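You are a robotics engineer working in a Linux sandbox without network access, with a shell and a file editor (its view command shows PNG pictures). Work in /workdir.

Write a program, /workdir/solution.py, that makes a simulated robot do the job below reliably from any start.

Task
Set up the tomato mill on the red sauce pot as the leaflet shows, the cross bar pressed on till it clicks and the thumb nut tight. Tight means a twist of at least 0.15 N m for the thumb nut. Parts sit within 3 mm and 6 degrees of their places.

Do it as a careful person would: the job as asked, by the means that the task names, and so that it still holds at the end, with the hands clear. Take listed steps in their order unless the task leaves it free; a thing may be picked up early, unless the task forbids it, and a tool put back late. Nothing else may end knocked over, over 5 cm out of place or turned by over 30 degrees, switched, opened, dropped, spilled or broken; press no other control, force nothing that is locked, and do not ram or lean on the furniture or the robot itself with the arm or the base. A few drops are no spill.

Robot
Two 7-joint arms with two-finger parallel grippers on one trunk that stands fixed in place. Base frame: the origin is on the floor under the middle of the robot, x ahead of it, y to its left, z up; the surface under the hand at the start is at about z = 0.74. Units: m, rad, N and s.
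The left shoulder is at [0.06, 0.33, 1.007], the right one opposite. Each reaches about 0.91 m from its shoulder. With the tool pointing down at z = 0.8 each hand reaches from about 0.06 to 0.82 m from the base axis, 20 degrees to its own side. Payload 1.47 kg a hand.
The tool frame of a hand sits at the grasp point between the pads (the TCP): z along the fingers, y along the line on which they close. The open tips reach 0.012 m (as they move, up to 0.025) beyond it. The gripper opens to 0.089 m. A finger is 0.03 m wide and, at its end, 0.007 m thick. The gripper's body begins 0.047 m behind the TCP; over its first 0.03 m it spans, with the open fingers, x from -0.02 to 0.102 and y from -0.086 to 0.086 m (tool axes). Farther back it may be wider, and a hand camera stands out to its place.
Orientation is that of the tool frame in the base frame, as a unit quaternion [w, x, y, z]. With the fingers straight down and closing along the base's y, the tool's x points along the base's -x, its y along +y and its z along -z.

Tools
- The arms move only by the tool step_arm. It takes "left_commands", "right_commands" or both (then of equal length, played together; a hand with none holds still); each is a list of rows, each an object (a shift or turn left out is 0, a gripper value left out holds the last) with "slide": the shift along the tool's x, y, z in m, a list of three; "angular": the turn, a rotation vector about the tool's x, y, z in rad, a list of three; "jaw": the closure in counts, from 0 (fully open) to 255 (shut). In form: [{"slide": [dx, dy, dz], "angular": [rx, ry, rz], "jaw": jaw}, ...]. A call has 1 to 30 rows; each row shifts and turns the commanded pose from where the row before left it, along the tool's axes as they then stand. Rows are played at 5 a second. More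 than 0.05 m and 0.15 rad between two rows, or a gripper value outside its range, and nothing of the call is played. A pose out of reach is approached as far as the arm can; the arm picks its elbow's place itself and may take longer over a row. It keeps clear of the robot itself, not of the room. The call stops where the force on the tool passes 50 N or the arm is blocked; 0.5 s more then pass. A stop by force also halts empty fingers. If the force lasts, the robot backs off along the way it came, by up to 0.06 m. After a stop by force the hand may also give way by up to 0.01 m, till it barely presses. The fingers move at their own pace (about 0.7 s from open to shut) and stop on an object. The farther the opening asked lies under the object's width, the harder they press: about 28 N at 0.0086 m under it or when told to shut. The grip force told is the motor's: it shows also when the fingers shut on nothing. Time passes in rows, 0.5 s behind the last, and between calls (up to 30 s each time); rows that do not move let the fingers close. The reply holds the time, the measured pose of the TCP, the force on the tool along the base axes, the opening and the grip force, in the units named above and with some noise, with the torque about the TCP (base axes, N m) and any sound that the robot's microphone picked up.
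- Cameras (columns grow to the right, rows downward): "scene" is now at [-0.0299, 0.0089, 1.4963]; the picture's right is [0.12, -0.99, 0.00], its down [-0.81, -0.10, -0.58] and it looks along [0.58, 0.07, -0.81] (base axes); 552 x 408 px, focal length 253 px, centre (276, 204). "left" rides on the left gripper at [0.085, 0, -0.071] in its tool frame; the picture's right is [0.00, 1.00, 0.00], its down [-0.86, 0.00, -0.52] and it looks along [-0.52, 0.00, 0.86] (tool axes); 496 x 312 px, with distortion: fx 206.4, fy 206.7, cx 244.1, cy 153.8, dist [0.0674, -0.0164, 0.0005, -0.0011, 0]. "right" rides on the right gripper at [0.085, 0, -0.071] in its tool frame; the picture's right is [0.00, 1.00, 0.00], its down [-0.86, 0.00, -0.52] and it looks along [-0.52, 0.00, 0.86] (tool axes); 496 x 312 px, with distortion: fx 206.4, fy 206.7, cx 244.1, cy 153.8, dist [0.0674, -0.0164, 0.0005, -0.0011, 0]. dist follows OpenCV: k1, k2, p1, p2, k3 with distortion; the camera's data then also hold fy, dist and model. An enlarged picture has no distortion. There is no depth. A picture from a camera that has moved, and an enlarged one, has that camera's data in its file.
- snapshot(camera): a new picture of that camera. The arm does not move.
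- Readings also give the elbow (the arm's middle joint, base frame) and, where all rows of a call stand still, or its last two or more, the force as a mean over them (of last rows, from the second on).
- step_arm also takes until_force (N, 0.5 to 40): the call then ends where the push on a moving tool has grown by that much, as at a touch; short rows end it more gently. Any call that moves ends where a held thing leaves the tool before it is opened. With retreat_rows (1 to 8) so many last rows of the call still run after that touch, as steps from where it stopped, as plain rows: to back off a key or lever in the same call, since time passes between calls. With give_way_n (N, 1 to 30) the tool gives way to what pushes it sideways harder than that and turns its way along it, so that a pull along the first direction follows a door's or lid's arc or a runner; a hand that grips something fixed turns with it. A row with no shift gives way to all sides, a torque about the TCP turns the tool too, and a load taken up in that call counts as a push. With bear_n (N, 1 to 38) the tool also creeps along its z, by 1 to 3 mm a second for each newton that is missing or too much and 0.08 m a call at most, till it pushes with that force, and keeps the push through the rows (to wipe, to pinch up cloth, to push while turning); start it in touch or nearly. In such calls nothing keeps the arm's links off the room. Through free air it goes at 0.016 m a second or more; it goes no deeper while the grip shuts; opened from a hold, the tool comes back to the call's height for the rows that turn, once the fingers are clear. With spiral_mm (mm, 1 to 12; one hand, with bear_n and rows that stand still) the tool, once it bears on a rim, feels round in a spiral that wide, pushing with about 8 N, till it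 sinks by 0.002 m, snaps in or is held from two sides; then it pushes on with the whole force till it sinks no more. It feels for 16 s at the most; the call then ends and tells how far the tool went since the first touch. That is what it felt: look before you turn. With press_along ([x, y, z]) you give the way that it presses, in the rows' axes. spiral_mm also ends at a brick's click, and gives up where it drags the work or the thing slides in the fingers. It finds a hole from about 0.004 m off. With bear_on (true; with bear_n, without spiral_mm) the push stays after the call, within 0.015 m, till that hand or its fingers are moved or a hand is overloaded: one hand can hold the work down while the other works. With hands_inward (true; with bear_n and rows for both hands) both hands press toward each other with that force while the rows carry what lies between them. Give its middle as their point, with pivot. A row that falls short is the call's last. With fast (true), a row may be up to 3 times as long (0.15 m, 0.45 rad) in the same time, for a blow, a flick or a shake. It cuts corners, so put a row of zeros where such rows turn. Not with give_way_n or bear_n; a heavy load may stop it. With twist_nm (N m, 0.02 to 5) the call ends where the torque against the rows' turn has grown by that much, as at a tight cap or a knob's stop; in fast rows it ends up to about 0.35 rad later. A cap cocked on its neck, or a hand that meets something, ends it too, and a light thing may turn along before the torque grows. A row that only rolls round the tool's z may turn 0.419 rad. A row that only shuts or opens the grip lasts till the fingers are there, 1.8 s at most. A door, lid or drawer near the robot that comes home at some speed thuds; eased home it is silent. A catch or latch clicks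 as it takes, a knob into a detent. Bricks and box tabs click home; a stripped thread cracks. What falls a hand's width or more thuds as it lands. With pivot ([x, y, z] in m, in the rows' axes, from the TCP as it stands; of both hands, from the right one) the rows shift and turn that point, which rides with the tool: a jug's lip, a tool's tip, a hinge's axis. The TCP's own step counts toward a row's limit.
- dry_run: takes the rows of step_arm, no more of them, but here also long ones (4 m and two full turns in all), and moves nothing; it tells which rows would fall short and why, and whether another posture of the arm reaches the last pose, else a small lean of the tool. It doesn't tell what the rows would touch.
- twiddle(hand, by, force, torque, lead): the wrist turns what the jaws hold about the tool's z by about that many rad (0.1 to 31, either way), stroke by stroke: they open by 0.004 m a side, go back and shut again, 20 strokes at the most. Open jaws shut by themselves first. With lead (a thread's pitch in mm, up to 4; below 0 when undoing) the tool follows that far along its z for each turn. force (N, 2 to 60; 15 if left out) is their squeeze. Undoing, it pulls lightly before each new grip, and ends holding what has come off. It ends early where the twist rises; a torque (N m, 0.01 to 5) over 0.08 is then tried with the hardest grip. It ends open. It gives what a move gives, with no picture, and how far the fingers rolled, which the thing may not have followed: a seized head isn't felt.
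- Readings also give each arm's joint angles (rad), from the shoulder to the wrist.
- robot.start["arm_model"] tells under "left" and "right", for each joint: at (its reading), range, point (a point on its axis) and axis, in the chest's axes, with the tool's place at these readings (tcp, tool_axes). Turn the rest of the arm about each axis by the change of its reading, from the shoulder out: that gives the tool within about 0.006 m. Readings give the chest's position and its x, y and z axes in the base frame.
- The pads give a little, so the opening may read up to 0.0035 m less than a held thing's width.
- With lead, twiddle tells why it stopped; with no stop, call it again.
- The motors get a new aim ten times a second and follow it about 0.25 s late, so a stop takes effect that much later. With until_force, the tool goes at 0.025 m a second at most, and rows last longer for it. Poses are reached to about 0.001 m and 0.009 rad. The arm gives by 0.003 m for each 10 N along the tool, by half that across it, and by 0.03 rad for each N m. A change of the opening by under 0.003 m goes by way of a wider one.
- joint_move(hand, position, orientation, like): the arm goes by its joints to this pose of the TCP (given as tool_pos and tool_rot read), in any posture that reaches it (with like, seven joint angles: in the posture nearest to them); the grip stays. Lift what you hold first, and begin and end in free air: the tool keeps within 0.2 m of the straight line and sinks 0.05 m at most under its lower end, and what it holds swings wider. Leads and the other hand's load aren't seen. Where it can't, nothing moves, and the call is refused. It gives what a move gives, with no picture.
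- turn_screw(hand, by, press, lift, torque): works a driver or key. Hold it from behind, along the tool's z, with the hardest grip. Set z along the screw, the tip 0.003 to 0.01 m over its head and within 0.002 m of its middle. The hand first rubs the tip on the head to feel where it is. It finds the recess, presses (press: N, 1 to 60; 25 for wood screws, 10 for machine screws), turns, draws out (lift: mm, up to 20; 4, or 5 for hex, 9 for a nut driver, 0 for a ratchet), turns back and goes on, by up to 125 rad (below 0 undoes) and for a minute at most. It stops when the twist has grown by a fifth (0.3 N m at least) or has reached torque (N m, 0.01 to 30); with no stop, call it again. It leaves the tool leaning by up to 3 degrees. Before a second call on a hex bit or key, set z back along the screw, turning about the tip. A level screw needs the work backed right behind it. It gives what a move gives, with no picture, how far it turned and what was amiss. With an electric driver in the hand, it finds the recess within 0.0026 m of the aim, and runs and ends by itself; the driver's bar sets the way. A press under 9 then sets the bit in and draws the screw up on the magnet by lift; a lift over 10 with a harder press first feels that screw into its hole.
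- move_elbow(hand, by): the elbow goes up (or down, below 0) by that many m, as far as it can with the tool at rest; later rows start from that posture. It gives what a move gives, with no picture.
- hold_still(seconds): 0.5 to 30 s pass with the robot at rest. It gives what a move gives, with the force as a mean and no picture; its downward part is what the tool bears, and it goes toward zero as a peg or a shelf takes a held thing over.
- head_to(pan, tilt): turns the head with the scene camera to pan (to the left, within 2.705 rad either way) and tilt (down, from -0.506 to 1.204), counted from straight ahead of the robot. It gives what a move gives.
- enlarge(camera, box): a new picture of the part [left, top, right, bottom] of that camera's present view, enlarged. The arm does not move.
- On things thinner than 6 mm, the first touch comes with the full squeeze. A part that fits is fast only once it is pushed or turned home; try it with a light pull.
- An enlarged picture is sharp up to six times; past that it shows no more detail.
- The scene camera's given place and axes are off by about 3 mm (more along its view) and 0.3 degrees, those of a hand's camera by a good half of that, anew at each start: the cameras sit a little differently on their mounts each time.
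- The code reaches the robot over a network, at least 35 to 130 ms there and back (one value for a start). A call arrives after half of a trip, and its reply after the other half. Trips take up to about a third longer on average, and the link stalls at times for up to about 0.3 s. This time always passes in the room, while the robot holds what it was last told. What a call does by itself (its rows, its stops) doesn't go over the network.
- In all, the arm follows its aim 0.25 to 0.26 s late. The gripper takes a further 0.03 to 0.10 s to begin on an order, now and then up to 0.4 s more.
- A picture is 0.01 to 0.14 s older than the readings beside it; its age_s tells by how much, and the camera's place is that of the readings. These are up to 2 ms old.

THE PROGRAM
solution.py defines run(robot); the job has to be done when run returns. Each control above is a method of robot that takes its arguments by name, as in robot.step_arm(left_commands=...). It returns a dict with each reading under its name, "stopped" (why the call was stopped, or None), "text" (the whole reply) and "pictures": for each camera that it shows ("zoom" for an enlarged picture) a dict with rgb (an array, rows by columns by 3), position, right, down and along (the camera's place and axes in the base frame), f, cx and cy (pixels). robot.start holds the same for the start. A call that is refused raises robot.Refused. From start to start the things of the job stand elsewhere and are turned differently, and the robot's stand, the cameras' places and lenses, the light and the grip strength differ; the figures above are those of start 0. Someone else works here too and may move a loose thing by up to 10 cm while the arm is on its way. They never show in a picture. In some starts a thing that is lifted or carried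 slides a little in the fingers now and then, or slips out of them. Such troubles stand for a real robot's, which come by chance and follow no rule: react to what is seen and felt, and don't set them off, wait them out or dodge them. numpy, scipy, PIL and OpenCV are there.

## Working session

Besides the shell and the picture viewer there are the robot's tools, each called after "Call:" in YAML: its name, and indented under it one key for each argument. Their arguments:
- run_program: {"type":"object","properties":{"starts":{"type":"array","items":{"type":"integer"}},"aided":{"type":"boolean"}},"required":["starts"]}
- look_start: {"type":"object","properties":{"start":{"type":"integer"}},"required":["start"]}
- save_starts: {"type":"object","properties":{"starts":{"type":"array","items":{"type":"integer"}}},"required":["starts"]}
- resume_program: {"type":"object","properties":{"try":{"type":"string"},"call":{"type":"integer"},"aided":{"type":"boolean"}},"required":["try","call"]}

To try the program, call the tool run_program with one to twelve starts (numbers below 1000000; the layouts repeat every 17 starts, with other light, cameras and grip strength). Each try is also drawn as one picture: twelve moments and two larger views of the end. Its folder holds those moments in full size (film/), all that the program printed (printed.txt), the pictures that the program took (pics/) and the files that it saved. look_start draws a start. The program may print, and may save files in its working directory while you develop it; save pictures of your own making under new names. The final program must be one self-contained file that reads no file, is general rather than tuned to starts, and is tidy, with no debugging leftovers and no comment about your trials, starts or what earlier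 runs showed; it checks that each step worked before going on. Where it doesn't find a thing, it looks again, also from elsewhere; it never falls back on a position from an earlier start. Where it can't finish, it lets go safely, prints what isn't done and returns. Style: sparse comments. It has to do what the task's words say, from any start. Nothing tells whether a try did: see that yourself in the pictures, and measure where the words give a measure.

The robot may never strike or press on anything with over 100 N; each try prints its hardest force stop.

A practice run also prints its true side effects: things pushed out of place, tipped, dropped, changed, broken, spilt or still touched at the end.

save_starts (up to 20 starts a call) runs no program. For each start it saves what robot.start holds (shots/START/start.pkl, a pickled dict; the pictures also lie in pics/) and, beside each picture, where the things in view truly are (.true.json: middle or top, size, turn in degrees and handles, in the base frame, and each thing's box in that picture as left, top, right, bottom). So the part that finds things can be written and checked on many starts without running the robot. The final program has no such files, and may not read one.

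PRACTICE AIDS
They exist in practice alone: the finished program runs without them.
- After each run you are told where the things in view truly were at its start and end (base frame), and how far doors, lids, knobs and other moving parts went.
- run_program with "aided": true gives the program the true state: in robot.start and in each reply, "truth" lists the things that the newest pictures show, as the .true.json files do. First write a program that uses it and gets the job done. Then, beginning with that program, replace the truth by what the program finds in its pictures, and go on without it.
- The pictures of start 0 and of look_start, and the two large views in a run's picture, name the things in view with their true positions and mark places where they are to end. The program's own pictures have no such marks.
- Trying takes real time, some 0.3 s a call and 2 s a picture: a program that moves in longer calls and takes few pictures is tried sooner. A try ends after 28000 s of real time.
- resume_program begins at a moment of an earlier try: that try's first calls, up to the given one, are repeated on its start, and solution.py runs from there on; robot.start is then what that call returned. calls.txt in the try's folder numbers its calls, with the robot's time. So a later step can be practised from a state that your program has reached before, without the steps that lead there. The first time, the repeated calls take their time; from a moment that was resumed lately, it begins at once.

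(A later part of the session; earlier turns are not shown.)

```bash
cd /workdir; wc -l src/*.py dev/*.py; ls runs | tail -15; cat dev/tail.py
```

```text
   109 src/10_head.py
   192 src/20_shapes.py
   221 src/30_vision.py
   185 src/40_survey.py
   194 src/50_room.py
   191 src/60_arm.py
   261 src/70_scene.py
   486 src/80_job.py
    16 src/90_run.py
    79 dev/base.py
   219 dev/exp.py
    25 dev/fake.py
     9 dev/hv.py
    37 dev/kin.py
    52 dev/lib.py
    22 dev/m1.py
    39 dev/m2.py
    31 dev/m3.py
    11 dev/m4.py
    13 dev/m5.py
    13 dev/mont.py
    25 dev/prof.py
     8 dev/rep.py
    36 dev/replay.py
    11 dev/resume.py
    27 dev/run1.py
    29 dev/run2.py
    17 dev/sm.py
    13 dev/sv.py
    14 dev/t_base.py
    34 dev/t_fall.py
    20 dev/t_hand.py
    25 dev/t_odd.py
    21 dev/t_plan.py
    13 dev/t_rum.py
    18 dev/t_survey.py
   129 dev/tail.py
    32 dev/tune_crank.py
    73 dev/vis.py
  2950 total
031_start45
031_start47
031_start48
032_start49
032_start52
032_start53
032_start54
032_start55
032_start56
032_start57
032_start59
032_start60
032_start63
032_start67
032_start68


# ================= dev logging
import pickle, time, traceback, builtins, os
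_LOG = open('log.txt', 'w'); _TR = {}; _REC = []; _J = []
def _w(*a):
    _LOG.write(('%.0f ' % _J[0].readings['t'] if _J else '') + ' '.join(str(x) for x in a) + '\n'); _LOG.flush()
def print(*a):
    _w('>>>', *a)
    if str(a[0]).startswith(('Not done', 'The mill')): builtins.print(str(a)[:40])
def _show(T): return '(%.1f,%.1f,%.1f) y%.1f l%.1f' % (*(T[:3, 3] * 1000), bearing(T[:, 0]) / DEG, lean(T) / DEG)
def _err(name, T):
    t = _TR.get(name)
    if not t: return ''
    y = t['yaw'] * DEG; c = np.array(t['centre'], float); m = place(T, SHAPES[name].centre)
    if name == 'bowl': y += TURN / 4; c -= 0.052 * heading(y); m = place(T, 0.04 * Z)
    if name == 'crank': c -= 0.041 * heading(y); m = place(T, 0.02 * Z)
    dy = wrap(bearing(T[:, 0]) - y, np.pi if name in ('pot', 'bar') else TURN) / DEG if name in ('pot', 'bowl', 'paddle', 'bar', 'crank') else 0
    return 'ERR(%.1f,%.1f,%.1f) dy%.1f tilt%d' % (*(m - c)[:2] * 1000, (place(T, SHAPES[name].hull)[:, 2].min() - t['foot_top_z'][0]) * 1000, dy, t['tilt'])
class _Proxy:
    def __init__(s, r): s._r = r; s.start = r.start; s.Refused = r.Refused; s.n = 0
    def __getattr__(s, k):
        f = getattr(s._r, k)
        def g(**kw):
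            s.n += 1
            try: o = f(**kw)
            except s.Refused as e: s.n -= 1; _w('REFUSED', k, str(e)[:200]); raise
            for t in o.get('truth', []) if o.get('pictures') else []: _TR[t['name'].split()[-1]] = t
            extra = [l[:150] for l in o['text'].split('\n') if not l.startswith(('t:', 'left', 'right', 'chest', 'head', 'taken', 'stops so', 'zoom', 'scene', 'truth'))]
            if k not in ('enlarge', 'snapshot'):
                h = kw.get('hand') or ('left' if 'left_commands' in kw else 'right')
                _LOG.write('    #%d %s %s t%.1f p%s F%s M%s gap %.1f q3 %.2f %s\n' % (s.n, k, h[0], o['t'], np.round(np.array(o[h + '_tool_pos']) * 1000, 1).tolist(), o[h + '_wrist_force'], o[h + '_wrist_torque'], o[h + '_finger_gap'] * 1000, o[h + '_joint angles'][2], extra or ''))
                if _J and _J[0].wall is not None and k in ('step_arm', 'joint_move'):
                    a = getattr(_J[0], h); c = a.chain.links(np.array([o[h + '_joint angles']]))[0][:, 1].min() - LINK - _J[0].wall
                    if c < 0.008: _w('NEARWALL %.1f' % (c * 1000))
                    if k == 'joint_move' and abs(np.array(o[h + '_joint angles']) - kw['like']).max() > 0.15: _w('POSTURE', np.round(kw['like'], 2), o[h + '_joint angles'])
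            return o
        return g
def _vd(v): return dict(png=cv2.imencode('.png', v.rgb)[1], f=v.f, middle=v.middle, nominal=v.nominal, mount=v.mount.copy(), fingers=v.fingers)
def _rec(kind, **k):
    _REC.append(dict(kind=kind, t=_J[0].readings['t'], truth=dict(_TR), **k)); pickle.dump(_REC[-1], open('rec.pkl', 'ab'))
def _wrap(cls, name, after=None, before=None):
    f = getattr(cls, name)
    def g(self, *a, **k):
        t = time.process_time(); ctx = before(self, *a, **k) if before else None
        try: r = f(self, *a, **k)
        except Setback as e:
            if after: after(self, e, ctx, time.process_time() - t, *a, **k)
            raise
        if after: after(self, r, ctx, time.process_time() - t, *a, **k)
        return r
    setattr(cls, name, g)
_AG = []; _agreement = agreement
def agreement(views, shape, T, others=()):
    r = _agreement(views, shape, T, others); _AG.append((r, T, views)); del _AG[:-8]; return r
def _after_match(s, r, ctx, dt, arm, name, views, starts, shifts, step):
    sh, T, _ = _AG[-1]
    _w('MATCH#%d' % len(_REC), name, 'FAIL' if isinstance(r, Setback) else 'ok', np.round(sh, 2), _show(T), _err(name, T), 'cpu%.0f' % dt, np.round(arm.mount * 1000, 1) if len(views) > 2 else '')
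    _rec('match', name=name, views=[_vd(v) for v in views], guess=ctx.get(name), T=T, things=ctx, fitted=list(s.fitted), nstarts=len(starts))
_wrap(Scene, 'match', _after_match, lambda s, *a: dict(s.things))
def _after_hand(s, r, ctx, dt, arm):
    name, G = ctx; T = arm.pose @ arm.grasp; d = arm.grasp @ inv(G); pv = (TIP - 0.008) * Z
    _w('HAND#%d' % len(_REC), name, 'FAIL' if isinstance(r, Setback) else 'ok', [round(float(a[0][0]), 2) for a in _AG[-4:]], 'd', np.round((place(d, pv) - pv) * 1000, 1), np.round(rotvec(d) / DEG, 1), _show(T), _err(name, T), 'cpu%.0f' % dt)
    _rec('hand', name=name, views=[_vd(v) for v in _AG[-1][2]], guess=arm.pose @ G, T=T, tool=arm.pose, things=dict(s.things))
_wrap(Scene, 'look_in_hand', _after_hand, lambda s, arm: (arm.held, arm.grasp.copy()))
def _after_last(label):
    def f(s, r, ctx, dt, arm, name, *a):
        sh, T, views = _AG[-1]; nm = name if label == 'GRASP' else 'pot' if name == 'bowl' else 'bowl'
        _w(label + '#%d' % len(_REC), nm, r if isinstance(r, Setback) else 'ok' if r is None or np.allclose(r, np.eye(4)) else 'MOVED', np.round(sh, 2), _show(T), _err(nm, T), 'gap %.1f' % (arm.gap * 1000))
        _rec(label, name=nm, views=[_vd(views[-1])], T=T, tool=arm.pose, things=dict(s.things))
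    return f
_wrap(Job, 'grasp', _after_last('GRASP')); _wrap(Job, 'check_base', _after_last('BASE'))
_wrap(Job, 'holds', lambda s, r, c, dt, arm, name, T, m=False: (not r or dt > 5) and _w('HOLDS', name, m, len(r), 'cpu%.0f' % dt))
def _after_plan(s, r, ctx, dt, arm, name, holds, goals, rise):
    makeshift = rise == 0.06
    if not holds: return
    if r: P = r[0] @ inv(r[1]); _w('PLAN', name, 'makeshift' * makeshift, 'tilt %.0f pitch %.0f yaw %.0f gap %.0f q' % (np.arccos(-P[2, 2]) / DEG, np.arccos(np.clip(-r[1][2, 2], -1, 1)) / DEG, bearing(P[:, 0]) / DEG, r[3] * 1000), np.round(r[4], 2), 'cpu%.0f' % dt)
    else: _w('PLAN', name, 'makeshift' * makeshift, 'NONE cpu%.0f' % dt)
_wrap(Job, 'plan', _after_plan)
def _after_route(s, r, ctx, dt, goal, q, ob):
    if r[0] > 6 or dt > 6:
        _w('ROUTE#%d cpu%.0f cost %.0f stops %d held %s from %s to %s' % (len(_REC), dt, r[0], len(r[1]), s.held, _show(s.aim), _show(goal)))
        _rec('route', name=s.side, q0=s.read('joint angles'), aim=s.aim, goal=goal, q=q, wall=ob.wall, cloud=ob.cloud.astype('f4'), held=s.held, grasp=s.grasp, gap=s.gap)
_wrap(Arm, 'route', _after_route)
_wrap(Scene, 'survey', lambda s, r, c, dt: _w('SURVEY', np.round(s.table, 3), 'cpu%.0f' % dt, *['\n      %s %s %s' % (n, _show(T), _err(n, T)) for n, T in s.things.items()]))
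_wrap(Scene, 'sightings', lambda s, r, c, dt, o, n: (_w('SIGHT#%d' % len(_REC), n, [_show(T) + _err(n, T) for T in r], 'cpu%.0f' % dt), _rec('sight', name=n, views=[_vd(o.view)], things=dict(s.things), table=s.table, backdrop=s.backdrop, T=r[0] if r else np.eye(4))))
for _n in ('install', 'put_on', 'insert', 'click', 'set_aside', 'rake', 'bring_pot', 'drag', 'tighten', 'centre', 'back_off'):
    _wrap(Job, _n, None, lambda s, *a, _n=_n: _w('--', _n, *[x for x in a if isinstance(x, str)], 'call', s.robot.n))
_wrap(Job, 'persist', None, lambda s, step, *a: pickle.dump(dict(n=s.robot.n, step=(step.__name__, *a), mounts=(s.left.mount, s.right.mount), **{k: getattr(s, k) for k in ('things', 'fitted', 'table', 'wall', 'fixtures', 'backdrop')}), open('state.pkl', 'ab')))
_init = Scene.__init__
_RESUME = None
def _init2(s, robot):
    if _RESUME:
        import base64, zlib
        st, start = pickle.loads(zlib.decompress(base64.b64decode(_RESUME))); now = robot.start; robot.start = start; robot.n = st['n']
    _init(s, robot); _J.append(s)
    if _RESUME:
        s.readings.update(now); s.left.aim, s.right.aim = s.left.pose, s.right.pose
        s.left.mount[:], s.right.mount[:] = st['mounts']
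        for k in ('things', 'fitted', 'table', 'wall', 'fixtures', 'backdrop'): setattr(s, k, st[k])
        _p = s.persist; go = []
        def persist(step, *a):
            go.append(1)
            if len(go) > st['idx']: _p(step, *a)
        s.persist = persist
Scene.__init__ = _init2
_LAY = [[0.44, -0.37, 1.11], [0.42, -0.33, 1.06], [0.34, -0.19, 1.11], [0.38, -0.26, 1.06], [0.44, -0.35, 1.05], [0.37, -0.27, 1.11], [0.48, -0.37, 1.07], [0.41, -0.3, 1.09], [0.43, -0.28, 1.01], [0.37, -0.52, 1.12], [0.46, -0.45, 1.05], [0.48, -0.4, 1.05], [0.35, -0.18, 1.12], [0.38, -0.36, 1.08], [0.34, -0.2, 1.02], [0.48, -0.36, 1.03], [0.41, -0.41, 1.11]]
_DROPS = {}
_TODO = []
def _drop(s, arm, name, where):
    if '%s-%s' % (name, where) not in _TODO: return
    _TODO.remove('%s-%s' % (name, where)); g = np.random.default_rng(); R = rot(g.uniform(0, 0.45 if where == 'table' else 0.2) * heading(g.uniform(0, TURN)))
    if where == 'table': d = 0.05 * unit((s.things['pot'] - arm.aim)[:3, 3] * [1, 1, 0]) * 0 + g.uniform(0.06, 0.14) * Z
    else: d = g.uniform(0.03, 0.065) * heading(bearing((arm.chain.shoulder - arm.aim[:3, 3])) + g.uniform(-1, 1)) + 0.02 * Z
    _w('DROP', name, where, np.round(d * 1000)); arm.shift(d); arm.slide(frame(arm.aim[:3, 3], R @ arm.aim[:3, :3])); arm.open(arm.width + 0.015); arm.shut()
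    raise Setback('the %s was let fall' % name)
_wrap(Job, 'put_on', None, lambda s, arm, name: _drop(s, arm, name, 'table'))
_wrap(Job, 'check_base', None, lambda s, arm, name: _drop(s, arm, name, 'mill'))
_rummage = rummage
def rummage(views, shape, others, spots, step):
    t = time.process_time(); V = [_vd(v) for v in views]; r = _rummage(views, shape, others, spots, step); n = [k for k in SHAPES if SHAPES[k] is shape][0]
    _w('RUMMAGE#%d' % len(_REC), n, len(spots), np.round(_agreement(views, shape, r[0], others), 2), _show(r[0]), _err(n, r[0]), 'cpu%.0f' % (time.process_time() - t))
    _rec('rummage', name=n, views=V, T=r[0], things=dict(_J[0].things), spots=spots, step=step); return r
_run = run
def run(robot):
    try: _run(_Proxy(robot))
    except Exception: _w(traceback.format_exc()); builtins.print(traceback.format_exc()[-700:])
    import resource; _w('END cpu %.0f rss %d' % (time.process_time(), resource.getrusage(0).ru_maxrss // 1000), *['\n      %s %s' % (n, {k: t[k] for k in ('centre', 'yaw', 'tilt', 'foot_top_z')}) for n, t in _TR.items()])
```

```bash
cd /workdir; cat src/10_head.py src/20_shapes.py src/30_vision.py
```

```text
"""Sets up the tomato mill on the sauce pot.

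Every part is found by matching a model of its shape to the pictures: roughly in the head camera,
then closely in a hand camera. The left hand sets the bowl and stops the crank; the right hand fits the rest.
"""
from contextlib import suppress
from itertools import product

import cv2
import numpy as np
from scipy.sparse.csgraph import dijkstra
from scipy.spatial import cKDTree
from scipy.spatial.transform import Rotation

cv2.setNumThreads(1)

TABLE = 0.74
X, Y, Z = np.eye(3)
MM = 0.001
DEG = np.pi / 180
TURN = 2 * np.pi


class Setback(Exception):
    """A step did not work; it may be tried again."""


# ---------------------------------------------------------------- frames

def rot(vector):
    return cv2.Rodrigues(np.asarray(vector, float))[0]


def rotvec(R):
    return Rotation.from_matrix(R[:3, :3]).as_rotvec()


def frame(p=(0, 0, 0), R=np.eye(3)):
    T = np.eye(4)
    T[:3, :3], T[:3, 3] = R, p
    return T


def spin(angle, axis=Z):
    return frame(R=rot(angle * axis))


def shifted(T, d):
    return frame(T[:3, 3] + d, T[:3, :3])


def nudge(T, way, turn):
    """The move that shifts the pose T that way and turns it about its own upright."""
    return frame(T[:3, 3] + way, rot(turn * Z)) @ frame(-T[:3, 3])


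def inv(T):
    return frame(-T[:3, 3] @ T[:3, :3], T[:3, :3].T)


def place(T, points):
    return (np.reshape(points, (-1, 3)) @ T[:3, :3].T + T[:3, 3]).reshape(np.shape(points))


def dot(a, b):
    return np.einsum("...i,...i", a, b)


def norm(v):
    return np.sqrt(dot(v, v))


def unit(v):
    return v / (norm(v)[..., None] + 1e-12)


def heading(angle):
    return np.stack([np.cos(angle), np.sin(angle), 0 * angle], -1)


def bearing(v):
    return np.arctan2(v[1], v[0])


def wrap(angle, period=TURN):
    return (angle + period / 2) % period - period / 2


def lean(T):
    return np.arccos(np.clip(T[2, 2], -1, 1))


def around(count):
    return np.arange(count) * TURN / count


def spread(span, step):
    return np.arange(-round(span / step), round(span / step) + 1) * step


def grid(*ranges):
    return np.array(list(product(*ranges)), float)


def pointing(yaw, tilt=0.0):
    """Tool axes with the camera side towards yaw, and the fingers down but leaning that way by tilt."""
    return rot(yaw * Z) @ rot((np.pi - tilt) * Y) @ rot(np.pi * Z)


# ---------------------------------------------------------------- shapes of the things

METAL, RED, BLACK, BROWN, COILS, MIXED = range(6)


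def resample(line, step):
    """Cuts each leg of a line (or of a stack of lines) into pieces no longer than step."""
    legs = [np.linspace(a, b, int(np.max(norm(b - a)) / step) + 1, endpoint=False) for a, b in zip(line, line[1:])]
    return np.concatenate(legs + [line[-1:]])


def ring(radius, z, count=48, centre=(0, 0)):
    return heading(np.linspace(0, TURN, count + 1)) * radius + [*centre, z]


def oblong(x0, x1, y0, y1):
    return np.array([[x0, y0], [x1, y0], [x1, y1], [x0, y1]], float)


class Shape:
    """A surface with its outline model. It is built in millimetres; finish() turns it into metres."""

    def __init__(self, step):
        self.step = step
        self.faces, self.paints, self.links, self.creases = [], [], [], []

    def skin(self, grid, paint, smooth=True):
        a, b, c, d = (g.reshape(-1, 3) for g in (grid[:-1, :-1], grid[:-1, 1:], grid[1:, 1:], grid[1:, :-1]))
        self.faces += [np.stack([a, b, c], 1), np.stack([a, c, d], 1)]
        self.paints += [paint] * (2 * len(a))
        if smooth:
            grid = resample(grid, self.step)
            across = np.gradient(grid, axis=1)
            if np.allclose(grid[:, 0], grid[:, -1]):
                across[:, 0] = across[:, -1] = grid[:, 1] - grid[:, -2]
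            g = np.concatenate([grid, unit(np.cross(across, np.gradient(grid, axis=0)))], -1)
            self.links += [np.stack(pair, 2).reshape(-1, 2, 6) for pair in ((g[:, :-1], g[:, 1:]), (g[:-1], g[1:]))]

    def crease(self, line):
        line = resample(np.asarray(line, float), self.step)
        self.creases.append(np.stack([(line[1:] + line[:-1]) / 2, unit(line[1:] - line[:-1])], 1))

    def lathe(self, profile, paint, count=16, T=np.eye(4)):
        """Turns a profile of (radius, height) about z; its sharp corners become creases."""
        profile = np.array(profile, float)
        legs = unit(np.diff(profile, axis=0))
        corners = [0, *(1 + np.flatnonzero(dot(legs[1:], legs[:-1]) < 0.75)), len(legs)]
        for i, j in zip(corners, corners[1:]):
            run = profile[i:j + 1]
            self.skin(place(T, [ring(r, z, count) for r, z in run]), paint, np.ptp(run[:, 1]) > 0)
        for r, z in profile[corners]:
            if r > 0:
                self.crease(place(T, ring(r, z, 3 * count)))

    def prism(self, outline, z0, z1, paint, T=np.eye(4)):
        loop = np.vstack([outline, outline[:1]])
        middle = 0 * loop + outline.mean(0)
        grid = place(T, [np.c_[xy, [z] * len(xy)] for xy, z in ((middle, z0), (loop, z0), (loop, z1), (middle, z1))])
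        self.skin(grid, paint, False)
        for line in (grid[1], grid[2], *grid[1:3, 1:].swapaxes(0, 1)):
            self.crease(line)

    def tube(self, curve, radius, paint):
        """A round wire along a curve that is nowhere upright."""
        side = unit(np.cross(Z, np.gradient(curve, axis=0)))
        self.skin(curve[:, None] + side[:, None] * ring(radius, 0, 6)[:, :1] + Z * ring(radius, 0, 6)[:, 1:2], paint)

    def finish(self):
        faces = np.concatenate(self.faces) * MM
        area = norm(np.cross(faces[:, 1] - faces[:, 0], faces[:, 2] - faces[:, 0])) / 2
        self.faces, paints, area = faces[area > 1e-9], np.array(self.paints)[area > 1e-9], area[area > 1e-9]
        self.links = np.concatenate(self.links + [np.zeros((0, 2, 6))]) * np.repeat([MM, 1], 3)
        self.creases = np.concatenate(self.creases + [np.zeros((0, 2, 3))]) * [[MM], [1]]
        random = np.random.default_rng(0)
        picks = random.choice(len(area), int(area.sum() / (1.5 * self.step * MM) ** 2), p=area / area.sum())
        self.cloud = (self.faces[picks] * random.dirichlet([1, 1, 1], len(picks))[..., None]).sum(1)
        self.paints = paints[picks]
        self.hull = np.vstack([self.cloud, self.creases[::2, 0]])
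        self.centre = (self.hull.min(0) + self.hull.max(0)) / 2
        self.radius = norm(self.hull - self.centre).max()
        return self

    def outline(self, eye):
        """Points of all edges seen from eye, hidden or not, with the direction across each edge."""
        facing = dot(eye - self.links[..., :3], self.links[..., 3:])
        turning = facing[:, 0] * facing[:, 1] < 0
        (a, b), facing = self.links[turning].swapaxes(0, 1), facing[turning]
        t = facing[:, :1] / (facing[:, :1] - facing[:, 1:])
        mix = a + t * (b - a)
        bulge = t * (1 - t) / 2 * dot((b - a)[:, :3], (b - a)[:, 3:])[:, None]
        points, tangents = self.creases.swapaxes(0, 1)
        return (np.vstack([mix[:, :3] + bulge * unit(mix[:, 3:]), points]),
                unit(np.vstack([mix[:, 3:], np.cross(tangents, points - eye)])))


def make_pot():
    s = Shape(5)
    s.skin(np.array([ring(r, z, 40) for r, z in ((0, 0), (70, 0), (81.5, 2.5), (89, 25.2), (89.9, 99.2))]), MIXED)
    s.tube(ring(87.6, 99.2, 96), 1.6, RED)
    grip = np.array([[84, -30.3, 70], [105.6, -25.8, 71.4], [110.6, -24.5, 71.7], [114.3, -20.8, 72], [115.6, -15.8, 72]])
    for angle in around(2):
        s.tube(place(spin(angle), np.vstack([grip, grip[::-1] * [1, -1, 1]])), 4.5, RED)
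    return s.finish()


def make_bowl():
    s = Shape(3.5)
    s.lathe([(53.6, 3.7), (59.6, 3.7)], METAL, 40)
    s.skin(np.array([ring(r, z, 40) for r, z in ((60.6, 0), (60.6, 13), (94.8, 76.7))]), METAL)
    s.tube(ring(94.8, 77.7, 128), 1.05, METAL)
    for side in (1, -1):
        s.prism(oblong(-11.6, 11.6, 93 * side, 113 * side), 78, 83, METAL)
        s.lathe([(3, 83), (3, 94), (2.6, 95.5), (1.5, 96.6), (0, 97)], METAL, 10, frame([0, 103 * side, 0]))
    for angle in (60, 180, 300):
        s.prism(oblong(75, 98.5, -7.8, 7.8), 36.2, 38, METAL, spin(angle * DEG))
        s.prism(oblong(96.7, 98.5, -7.8, 7.8), 29, 36.2, METAL, spin(angle * DEG))
    s.prism(oblong(92, 118.4, -8.5, 8.5), 68.7, 70.7, METAL)
    s.lathe([(0, 118.4), (8.4, 118.4), (10.4, 150), (11, 185), (10.5, 196), (8, 201), (0, 202.5)], BLACK, 12,
            frame([0, 0, 69.7], rot(Y * TURN / 4)))
    return s.finish()


def make_disc():
    s = Shape(2.5)
    s.lathe([(0, 0), (58, 0), (58, 3), (7, 3)], METAL, 32)
    s.lathe([(7, 3), (7, 20), (5, 22), (0, 22)], METAL)
    return s.finish()


def make_paddle():
    s = Shape(2)
    s.lathe([(7, 0), (12, 0), (12, 26.5), (10.7, 28), (4.9, 28)], METAL)
    s.lathe([(4.9, 28), (4.9, 40.3), (10.8, 40.3), (10.8, 42.8), (4.9, 42.8), (4.9, 95), (0, 95)], METAL)
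    s.prism(oblong(-3.5, 3.5, -3.5, 3.5), 95, 106, METAL)
    s.lathe([(2.85, 106), (2.85, 119), (2, 120), (0, 120)], METAL, 10)
    t = np.linspace(0, 1, 49)
    blade = np.array([heading(t * 336 * DEG) * r + np.outer(3.7 + 21 * t, Z) for r in (12, 55.2)])
    s.skin(blade, METAL, False)
    for line in (blade[1], blade[:, 0], blade[:, -1]):
        s.crease(line)
    return s.finish()


def make_spring():
    s = Shape(2)
    t = np.linspace(0, 1, 105)
    for curve in (ring(7.25, 0.9, 16), ring(7.25, 32.3, 16), heading(t * 6.5 * TURN) * 7.25 + np.outer(0.9 + 31.4 * t, Z)):
        s.tube(curve, 1.25, COILS)
    return s.finish()


def make_bar():
    s = Shape(2)
    s.prism(oblong(-113, 113, -12, 12), 0, 8, METAL)
    for (x, r), z in product(((-103, 3.65), (0, 5.65), (103, 3.65)), (0, 8)):
        s.crease(ring(r, z, 24, (x, 0)))
    return s.finish()


def make_crank():
    s = Shape(2)
    s.prism(oblong(-10.6, 91, -11, 11), 0, 12, METAL)
    s.prism(oblong(-4.2, 4.2, -4.2, 4.2), 0, 12, METAL)
    s.lathe([(6, 12), (6.7, 18), (12.2, 29), (12.5, 31), (12.5, 42), (12.2, 44.2), (10, 46.2), (5, 48.3), (0, 49.4)], RED, 16,
            frame([79.8, 0, 0]))
    return s.finish()


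def make_nut():
    s = Shape(1.5)
    s.lathe([(3, 0), (8, 0), (8, 4.5)], BLACK)
    lobes = 1 + 0.04 * np.cos(8 * np.linspace(0, TURN, 49))[:, None] * [1, 1, 0]
    rings = np.array([ring(r, z) * lobes for r, z in ((8, 4.3), (12.5, 6), (12.5, 17), (12.2, 17.7), (8, 18.7), (0, 19.2))])
    s.skin(rings, BLACK, False)
    s.skin(rings[1:3], BLACK)
    s.crease(rings[1])
    s.crease(rings[3])
    return s.finish()


def make_board():
    s = Shape(3)
    s.prism(oblong(-110, 110, -45, 45), 0, 12, BROWN)
    for x, r in ((-45, 6), (75, 4.5)):
        s.lathe([(r, 12), (r, 28), (0, 28)], BROWN, 10, frame([x, 0, 0]))
    return s.finish()


SHAPES = dict(pot=make_pot(), bowl=make_bowl(), board=make_board(), disc=make_disc(), paddle=make_paddle(),
              spring=make_spring(), bar=make_bar(), crank=make_crank(), nut=make_nut())


# ---------------------------------------------------------------- matching shapes to pictures

def ranges(first, beyond):
    """All whole numbers of the given ranges, each with the index of its range."""
    counts = np.maximum(beyond - first, 0)
    return np.arange(counts.sum()) + np.repeat(beyond - counts.cumsum(), counts), np.repeat(np.arange(len(counts)), counts)


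def hidden(points, faces, strips=24):
    """Which points lie behind one of the triangles; both are in camera axes. They are paired strip by strip of the picture."""
    corners = faces.T.copy()
    corners = corners[..., corners[2].min(0) > 0.01]
    u = points.T[:2] / points[:, 2]
    origin = u.min(1, keepdims=True, initial=9)
    scale = strips / ((u - origin).max(initial=0) + 1e-6)
    u, (x, y) = (u - origin) * scale, (corners[:2] / corners[2] - origin[:, None]) * scale
    keys = np.floor(u[1]) * strips + u[0]
    order = keys.argsort()
    strip, j = ranges(y.min(0).clip(0, strips).astype(int), (y.max(0) + 1).clip(0, strips).astype(int))
    i, k = ranges(*(np.searchsorted(keys[order], strip * strips + end.clip(0, strips)[j]) for end in (x.min(0), x.max(0))))
    i, j = order[i], j[k]
    x, y = x.take(j, 1) - u[0, i], y.take(j, 1) - u[1, i]
    share = x[[1, 2, 0]] * y[[2, 0, 1]] - y[[1, 2, 0]] * x[[2, 0, 1]]
    share /= share.sum(0) + 1e-18
    covers = (share.min(0) > -1e-6) & ((share / corners[2].take(j, 1)).sum(0) * (points[i, 2] - 0.8 * MM) > 1)
    return np.bincount(i[covers], minlength=len(points)) > 0


def disk(radius):
    return cv2.getStructuringElement(cv2.MORPH_ELLIPSE, (2 * radius + 1,) * 2)


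def octant(angle):
    """Which of eight directions a line at that angle has."""
    return np.round(angle * 8 / np.pi).astype(int) % 8


class View:
    """An undistorted picture with its camera. mount is the camera's correction, shared by all its pictures."""

    def __init__(self, picture, mount=np.zeros(6), fingers=np.zeros((0, 3, 3))):
        self.rgb, self.mount, self.fingers = picture["rgb"], mount, fingers
        self.f, self.middle = picture["f"], np.array([picture["cx"], picture["cy"]])
        self.size = np.array(self.rgb.shape[1::-1])
        axes = np.array([picture[key] for key in ("right", "down", "along")]).T
        self.nominal = frame(picture["position"], Rotation.from_matrix(axes).as_matrix())
        lab = cv2.GaussianBlur(cv2.cvtColor(self.rgb.astype(np.float32) / 255, cv2.COLOR_RGB2Lab), (0, 0), 0.8)
        lab *= np.float32([1, 1.5, 1.5])
        gy, gx = np.gradient(lab, axis=(0, 1))
        self.tensor = np.stack([dot(gx, gx), dot(gx, gy), dot(gy, gy)], -1)
        self.grain = max(4 * np.median(self.tensor[..., 0] + self.tensor[..., 2]), 0.6)
        self.maps = {}

    @property
    def pose(self):
        return self.nominal @ frame(self.mount[:3], rot(self.mount[3:]))

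    def pixels(self, local):
        return self.f * local[..., :2] / np.maximum(local[..., 2:], MM) + self.middle

    def project(self, points):
        return self.pixels(place(inv(self.pose), points))

    def on_level(self, pixels, z):
        pose = self.pose
        rays = np.c_[(pixels - self.middle) / self.f, np.ones(len(pixels))] @ pose[:3, :3].T
        return pose[:3, 3] + rays * (z - pose[2, 3]) / rays[:, 2:]

    def edges(self, shape, T, others=(), cell=4):
        """The visible edge points of a shape at T (in its own frame), and the direction across each in the picture."""
        to_camera = inv(self.pose)
        M = to_camera @ T
        points, across = shape.outline(inv(M)[:3, 3])
        local = place(M, points)
        u = self.pixels(local)
        keep = np.flatnonzero((local[:, 2] > 0.02) & (u > 3).all(1) & (u < self.size - 4).all(1))
        faces = [place(M, shape.faces), place(to_camera, self.fingers)]
        faces += [place(to_camera @ pose, other.faces) for other, pose in others]
        keep = keep[~hidden(local[keep], np.concatenate(faces))]
        keep = keep[np.unique((u[keep] // cell) @ [1, 4096], return_index=True)[1]]
        return points[keep], unit(across[keep] @ M[:2, :3].T)

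    def discount(self, things):
        """Blots out the fingers, and the edges that these things account for."""
        blots = np.zeros((8, *self.size[::-1]), np.uint8)
        for shape, T in things:
            points, across = self.edges(shape, T, things, 1)
            column, row = self.project(place(T, points)).round().astype(int).T
            for error in (-0.25, 0, 0.25):
                blots[octant(bearing(across.T) + error), row, column] = 1
        xx, xy, yy = np.moveaxis(self.tensor, 2, 0)
        blot = np.choose(octant(np.arctan2(2 * xy, xx - yy) / 2), [cv2.dilate(b, disk(4)) for b in blots])
        for corners in self.project(self.fingers).clip(-9999, 9999).astype(np.int32):
            cv2.fillConvexPoly(blot, corners, 1)
        self.tensor[blot > 0], self.maps = 0, {}

    def peaks(self, u, across, reach):
        """Offsets and strengths (0 to 1) of the edges that cross each point's normal within reach pixels."""
        steps = np.arange(-np.ceil(reach) - 1, np.ceil(reach) + 1.1, 0.5)
        along = across[:, ::-1] * [1, -1]
        grid = u[:, None, None] + steps[:, None, None] * across[:, None, None] + [[-1.5], [0], [1.5]] * along[:, None, None]
        samples = cv2.remap(self.tensor, grid.reshape(len(u), -1, 2).astype(np.float32), None, cv2.INTER_LINEAR)
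        xx, xy, yy = np.moveaxis(samples[:, ::3] + samples[:, 1::3] + samples[:, 2::3], 2, 0) / 3
        nx, ny = across[:, :1], across[:, 1:]
        energy = xx * nx * nx + 2 * xy * nx * ny + yy * ny * ny
        g = np.sqrt(np.maximum(energy - 4 * (xx + yy - energy), 0))
        a, b, c = g[:, :-2], g[:, 1:-1], g[:, 2:]
        peak = (b > a) & (b >= c)
        return steps[1:-1] + peak * 0.25 * (a - c) / np.minimum(a - 2 * b + c, -1e-6), peak * b * b / (b * b + self.grain)

    def edge_maps(self, blur):
        """For eight directions, how strong an edge of that direction lies within blur pixels."""
        if blur not in self.maps:
            xx, xy, yy = np.moveaxis(self.tensor, 2, 0)
            energy, angle = np.hypot(xx - yy, 2 * xy), np.arctan2(2 * xy, xx - yy)
            strength = 255 * energy / (energy + 3 * self.grain)
            maps = [np.uint8(strength * np.maximum(np.cos(angle - np.float32(a)), 0) ** 2) for a in around(8)]
            self.maps[blur] = np.stack([cv2.blur(cv2.dilate(m, disk(blur)), (blur | 1,) * 2) for m in maps])
        return self.maps[blur]

    def sweep(self, shape, T, shifts, blur, greed=0.0):
        """How well the shape's edges are matched at each shift from T; with greed, a pose counts more for showing more."""
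        points, across = self.edges(shape, T, (), 2 * blur)
        if len(points) < 8:
            return np.zeros(len(shifts))
        every = slice(None, None, len(points) // 150 + 1)
        pose = self.pose
        x, y, z = np.float32(place(inv(pose) @ T, points[every]).T[:, None]) + np.float32((shifts @ pose[:3, :3]).T[..., None])
        zoom = np.float32(self.f) / np.maximum(z, MM)
        column, row = ((v * zoom + np.float32(middle + 0.5)).clip(0, int(size) - 1).astype(np.int32)
                       for v, middle, size in zip((x, y), self.middle, self.size))
        strengths = self.edge_maps(blur).take((octant(bearing(across[every].T)) * self.size[1] + row) * self.size[0] + column)
        return strengths.mean(1) / 255 * len(points) ** greed


def agreement(views, shape, T, others=()):
    """The share of the shape's edges that the picture bears out, for each view that should show some."""
    shares = []
    for view in views:
        points, across = view.edges(shape, T, others)
        if len(points) >= 8:
            local = place(inv(view.pose) @ T, points)
            slack = np.hypot(0.8, 0.35 * MM * view.f / local[:, 2:])
            offsets, strengths = view.peaks(view.pixels(local), across, 2 * slack.max())
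            shares.append((strengths * np.exp(-0.5 * (offsets / slack) ** 2)).max(1).mean())
    return np.array(shares or [0.0])


def fit(views, shape, start, doubt, others=(), prior=None, axes=np.eye(3), pivot=None, calibrate=False,
        reaches=(3, 1.5, 0.8)):
    """Pulls the shape's edges onto those in the views.

    doubt is how far the pose may be from prior: three shifts and three turns about pivot, along the given axes.
    With calibrate, the mount of the views' camera is fitted too.
    """
    T, prior, mount = start, start if prior is None else prior, views[0].mount
    pivot = shape.centre if pivot is None else pivot
    stiffness = np.zeros((12, 12))
    stiffness[:6, :6] = np.kron(np.eye(2), axes) @ np.diag(np.array(doubt) ** -2.0) @ np.kron(np.eye(2), axes.T)
    stiffness[6:, 6:] = np.diag(np.repeat([1.5 * MM, 0.005], 3) ** -2.0)
    for reach in reaches:
        found = []
        for view in views:
            points, across = view.edges(shape, T, others)
            if len(points):
                local = place(inv(view.pose) @ T, points)
                pixel = np.median(local[:, 2]) / view.f
                window, u = max(2, reach * MM / pixel), view.pixels(local)
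                offsets, strengths = view.peaks(u, across, window)
                found.append((view, points, across, dot(u, across)[:, None] + offsets, strengths, window, pixel))
        for narrowing in (0.7, 0.55, 0.45, 0.35, 0.3):
            centre = place(T, pivot)
            H = stiffness.copy()
            g = stiffness @ np.r_[place(prior, pivot) - centre, rotvec(prior @ inv(T)), -mount]
            for view, points, across, targets, strengths, window, pixel in found:
                pose, world = view.pose, place(T, points)
                local = place(inv(pose), world)
                misses = targets - dot(view.pixels(local), across)[:, None]
                weights = strengths / (1 + (misses / (window * narrowing)) ** 2) ** 2
                best = np.arange(len(points)), weights.argmax(1)
                slope = np.c_[across, -dot(across, local[:, :2]) / local[:, 2]] * view.f / local[:, 2:]
                pull = slope @ pose[:3, :3].T
                J = np.c_[pull, np.cross(world - centre, pull), -slope * calibrate, np.cross(slope, local) * calibrate]
                w = weights[best] / (2 ** 2 + (0.6 * MM / pixel) ** 2)
                H += (J.T * w) @ J
                g += (J.T * w) @ misses[best]
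            step = np.linalg.solve(H, g)
            T = frame(centre + step[:3], rot(step[3:6])) @ shifted(T, -centre)
            if calibrate:
                mount += step[6:]
    return T


def scan(views, shape, starts, shifts, step, keep=4, greed=0.0):
    """The best few of the starting poses, each moved by the shift that suits the views best."""
    distances = [norm(place(starts[0], shape.centre) - view.pose[:3, 3]) for view in views]
    blurs = [int(np.clip(0.6 * step * view.f / d + 0.5, 2, 7)) for view, d in zip(views, distances)]
    trials = []
    for T in starts:
        scores = sum(view.sweep(shape, T, shifts, blur, greed) for view, blur in zip(views, blurs))
        trials.append((scores.max(), shifted(T, shifts[scores.argmax()])))
    return [T for _, T in sorted(trials, key=lambda trial: -trial[0])[:keep]]


def rummage(views, shape, others, spots, step):
    """Poses, best first, of a part that has fallen any way round among the others, its middle near one of the spots."""
    for view in views:
        view.discount(others)
    random, middle = np.random.default_rng(), spots.mean(0)
    turns = Rotation.from_quat(random.normal(size=(int(np.clip(22000 * shape.radius, 250, 1400)), 4))).as_matrix()
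    best = scan(views, shape, [frame(middle - R @ shape.centre, R) for R in turns], spots - middle, step, 30, 0.5)
    for step, keep in ((0.8 * step, 20), (0.5 * step, 12), (0.35 * step, 8)):
        starts = list(best)
        for T, trial in product(best, range(24)):
            roll = rot(random.normal(0, 0.8) * X * (trial % 3 == 1) + random.normal(0, 1.2 * step / shape.radius, 3))
            starts.append(T @ spin(random.uniform(0, TURN) * (trial % 3 == 2)) @ frame(shape.centre - roll @ shape.centre, roll))
        best = scan(views, shape, starts, grid(*[spread(2 * step, step)] * 3), step, keep, 0.5)
    best = [fit(views, shape, T, [0.01, 0.01, 0.01, 0.2, 0.2, 0.2], others, reaches=(5, 3, 2, 1)) for T in best]
    return sorted(best, key=lambda T: -agreement(views, shape, T, others).mean())
```

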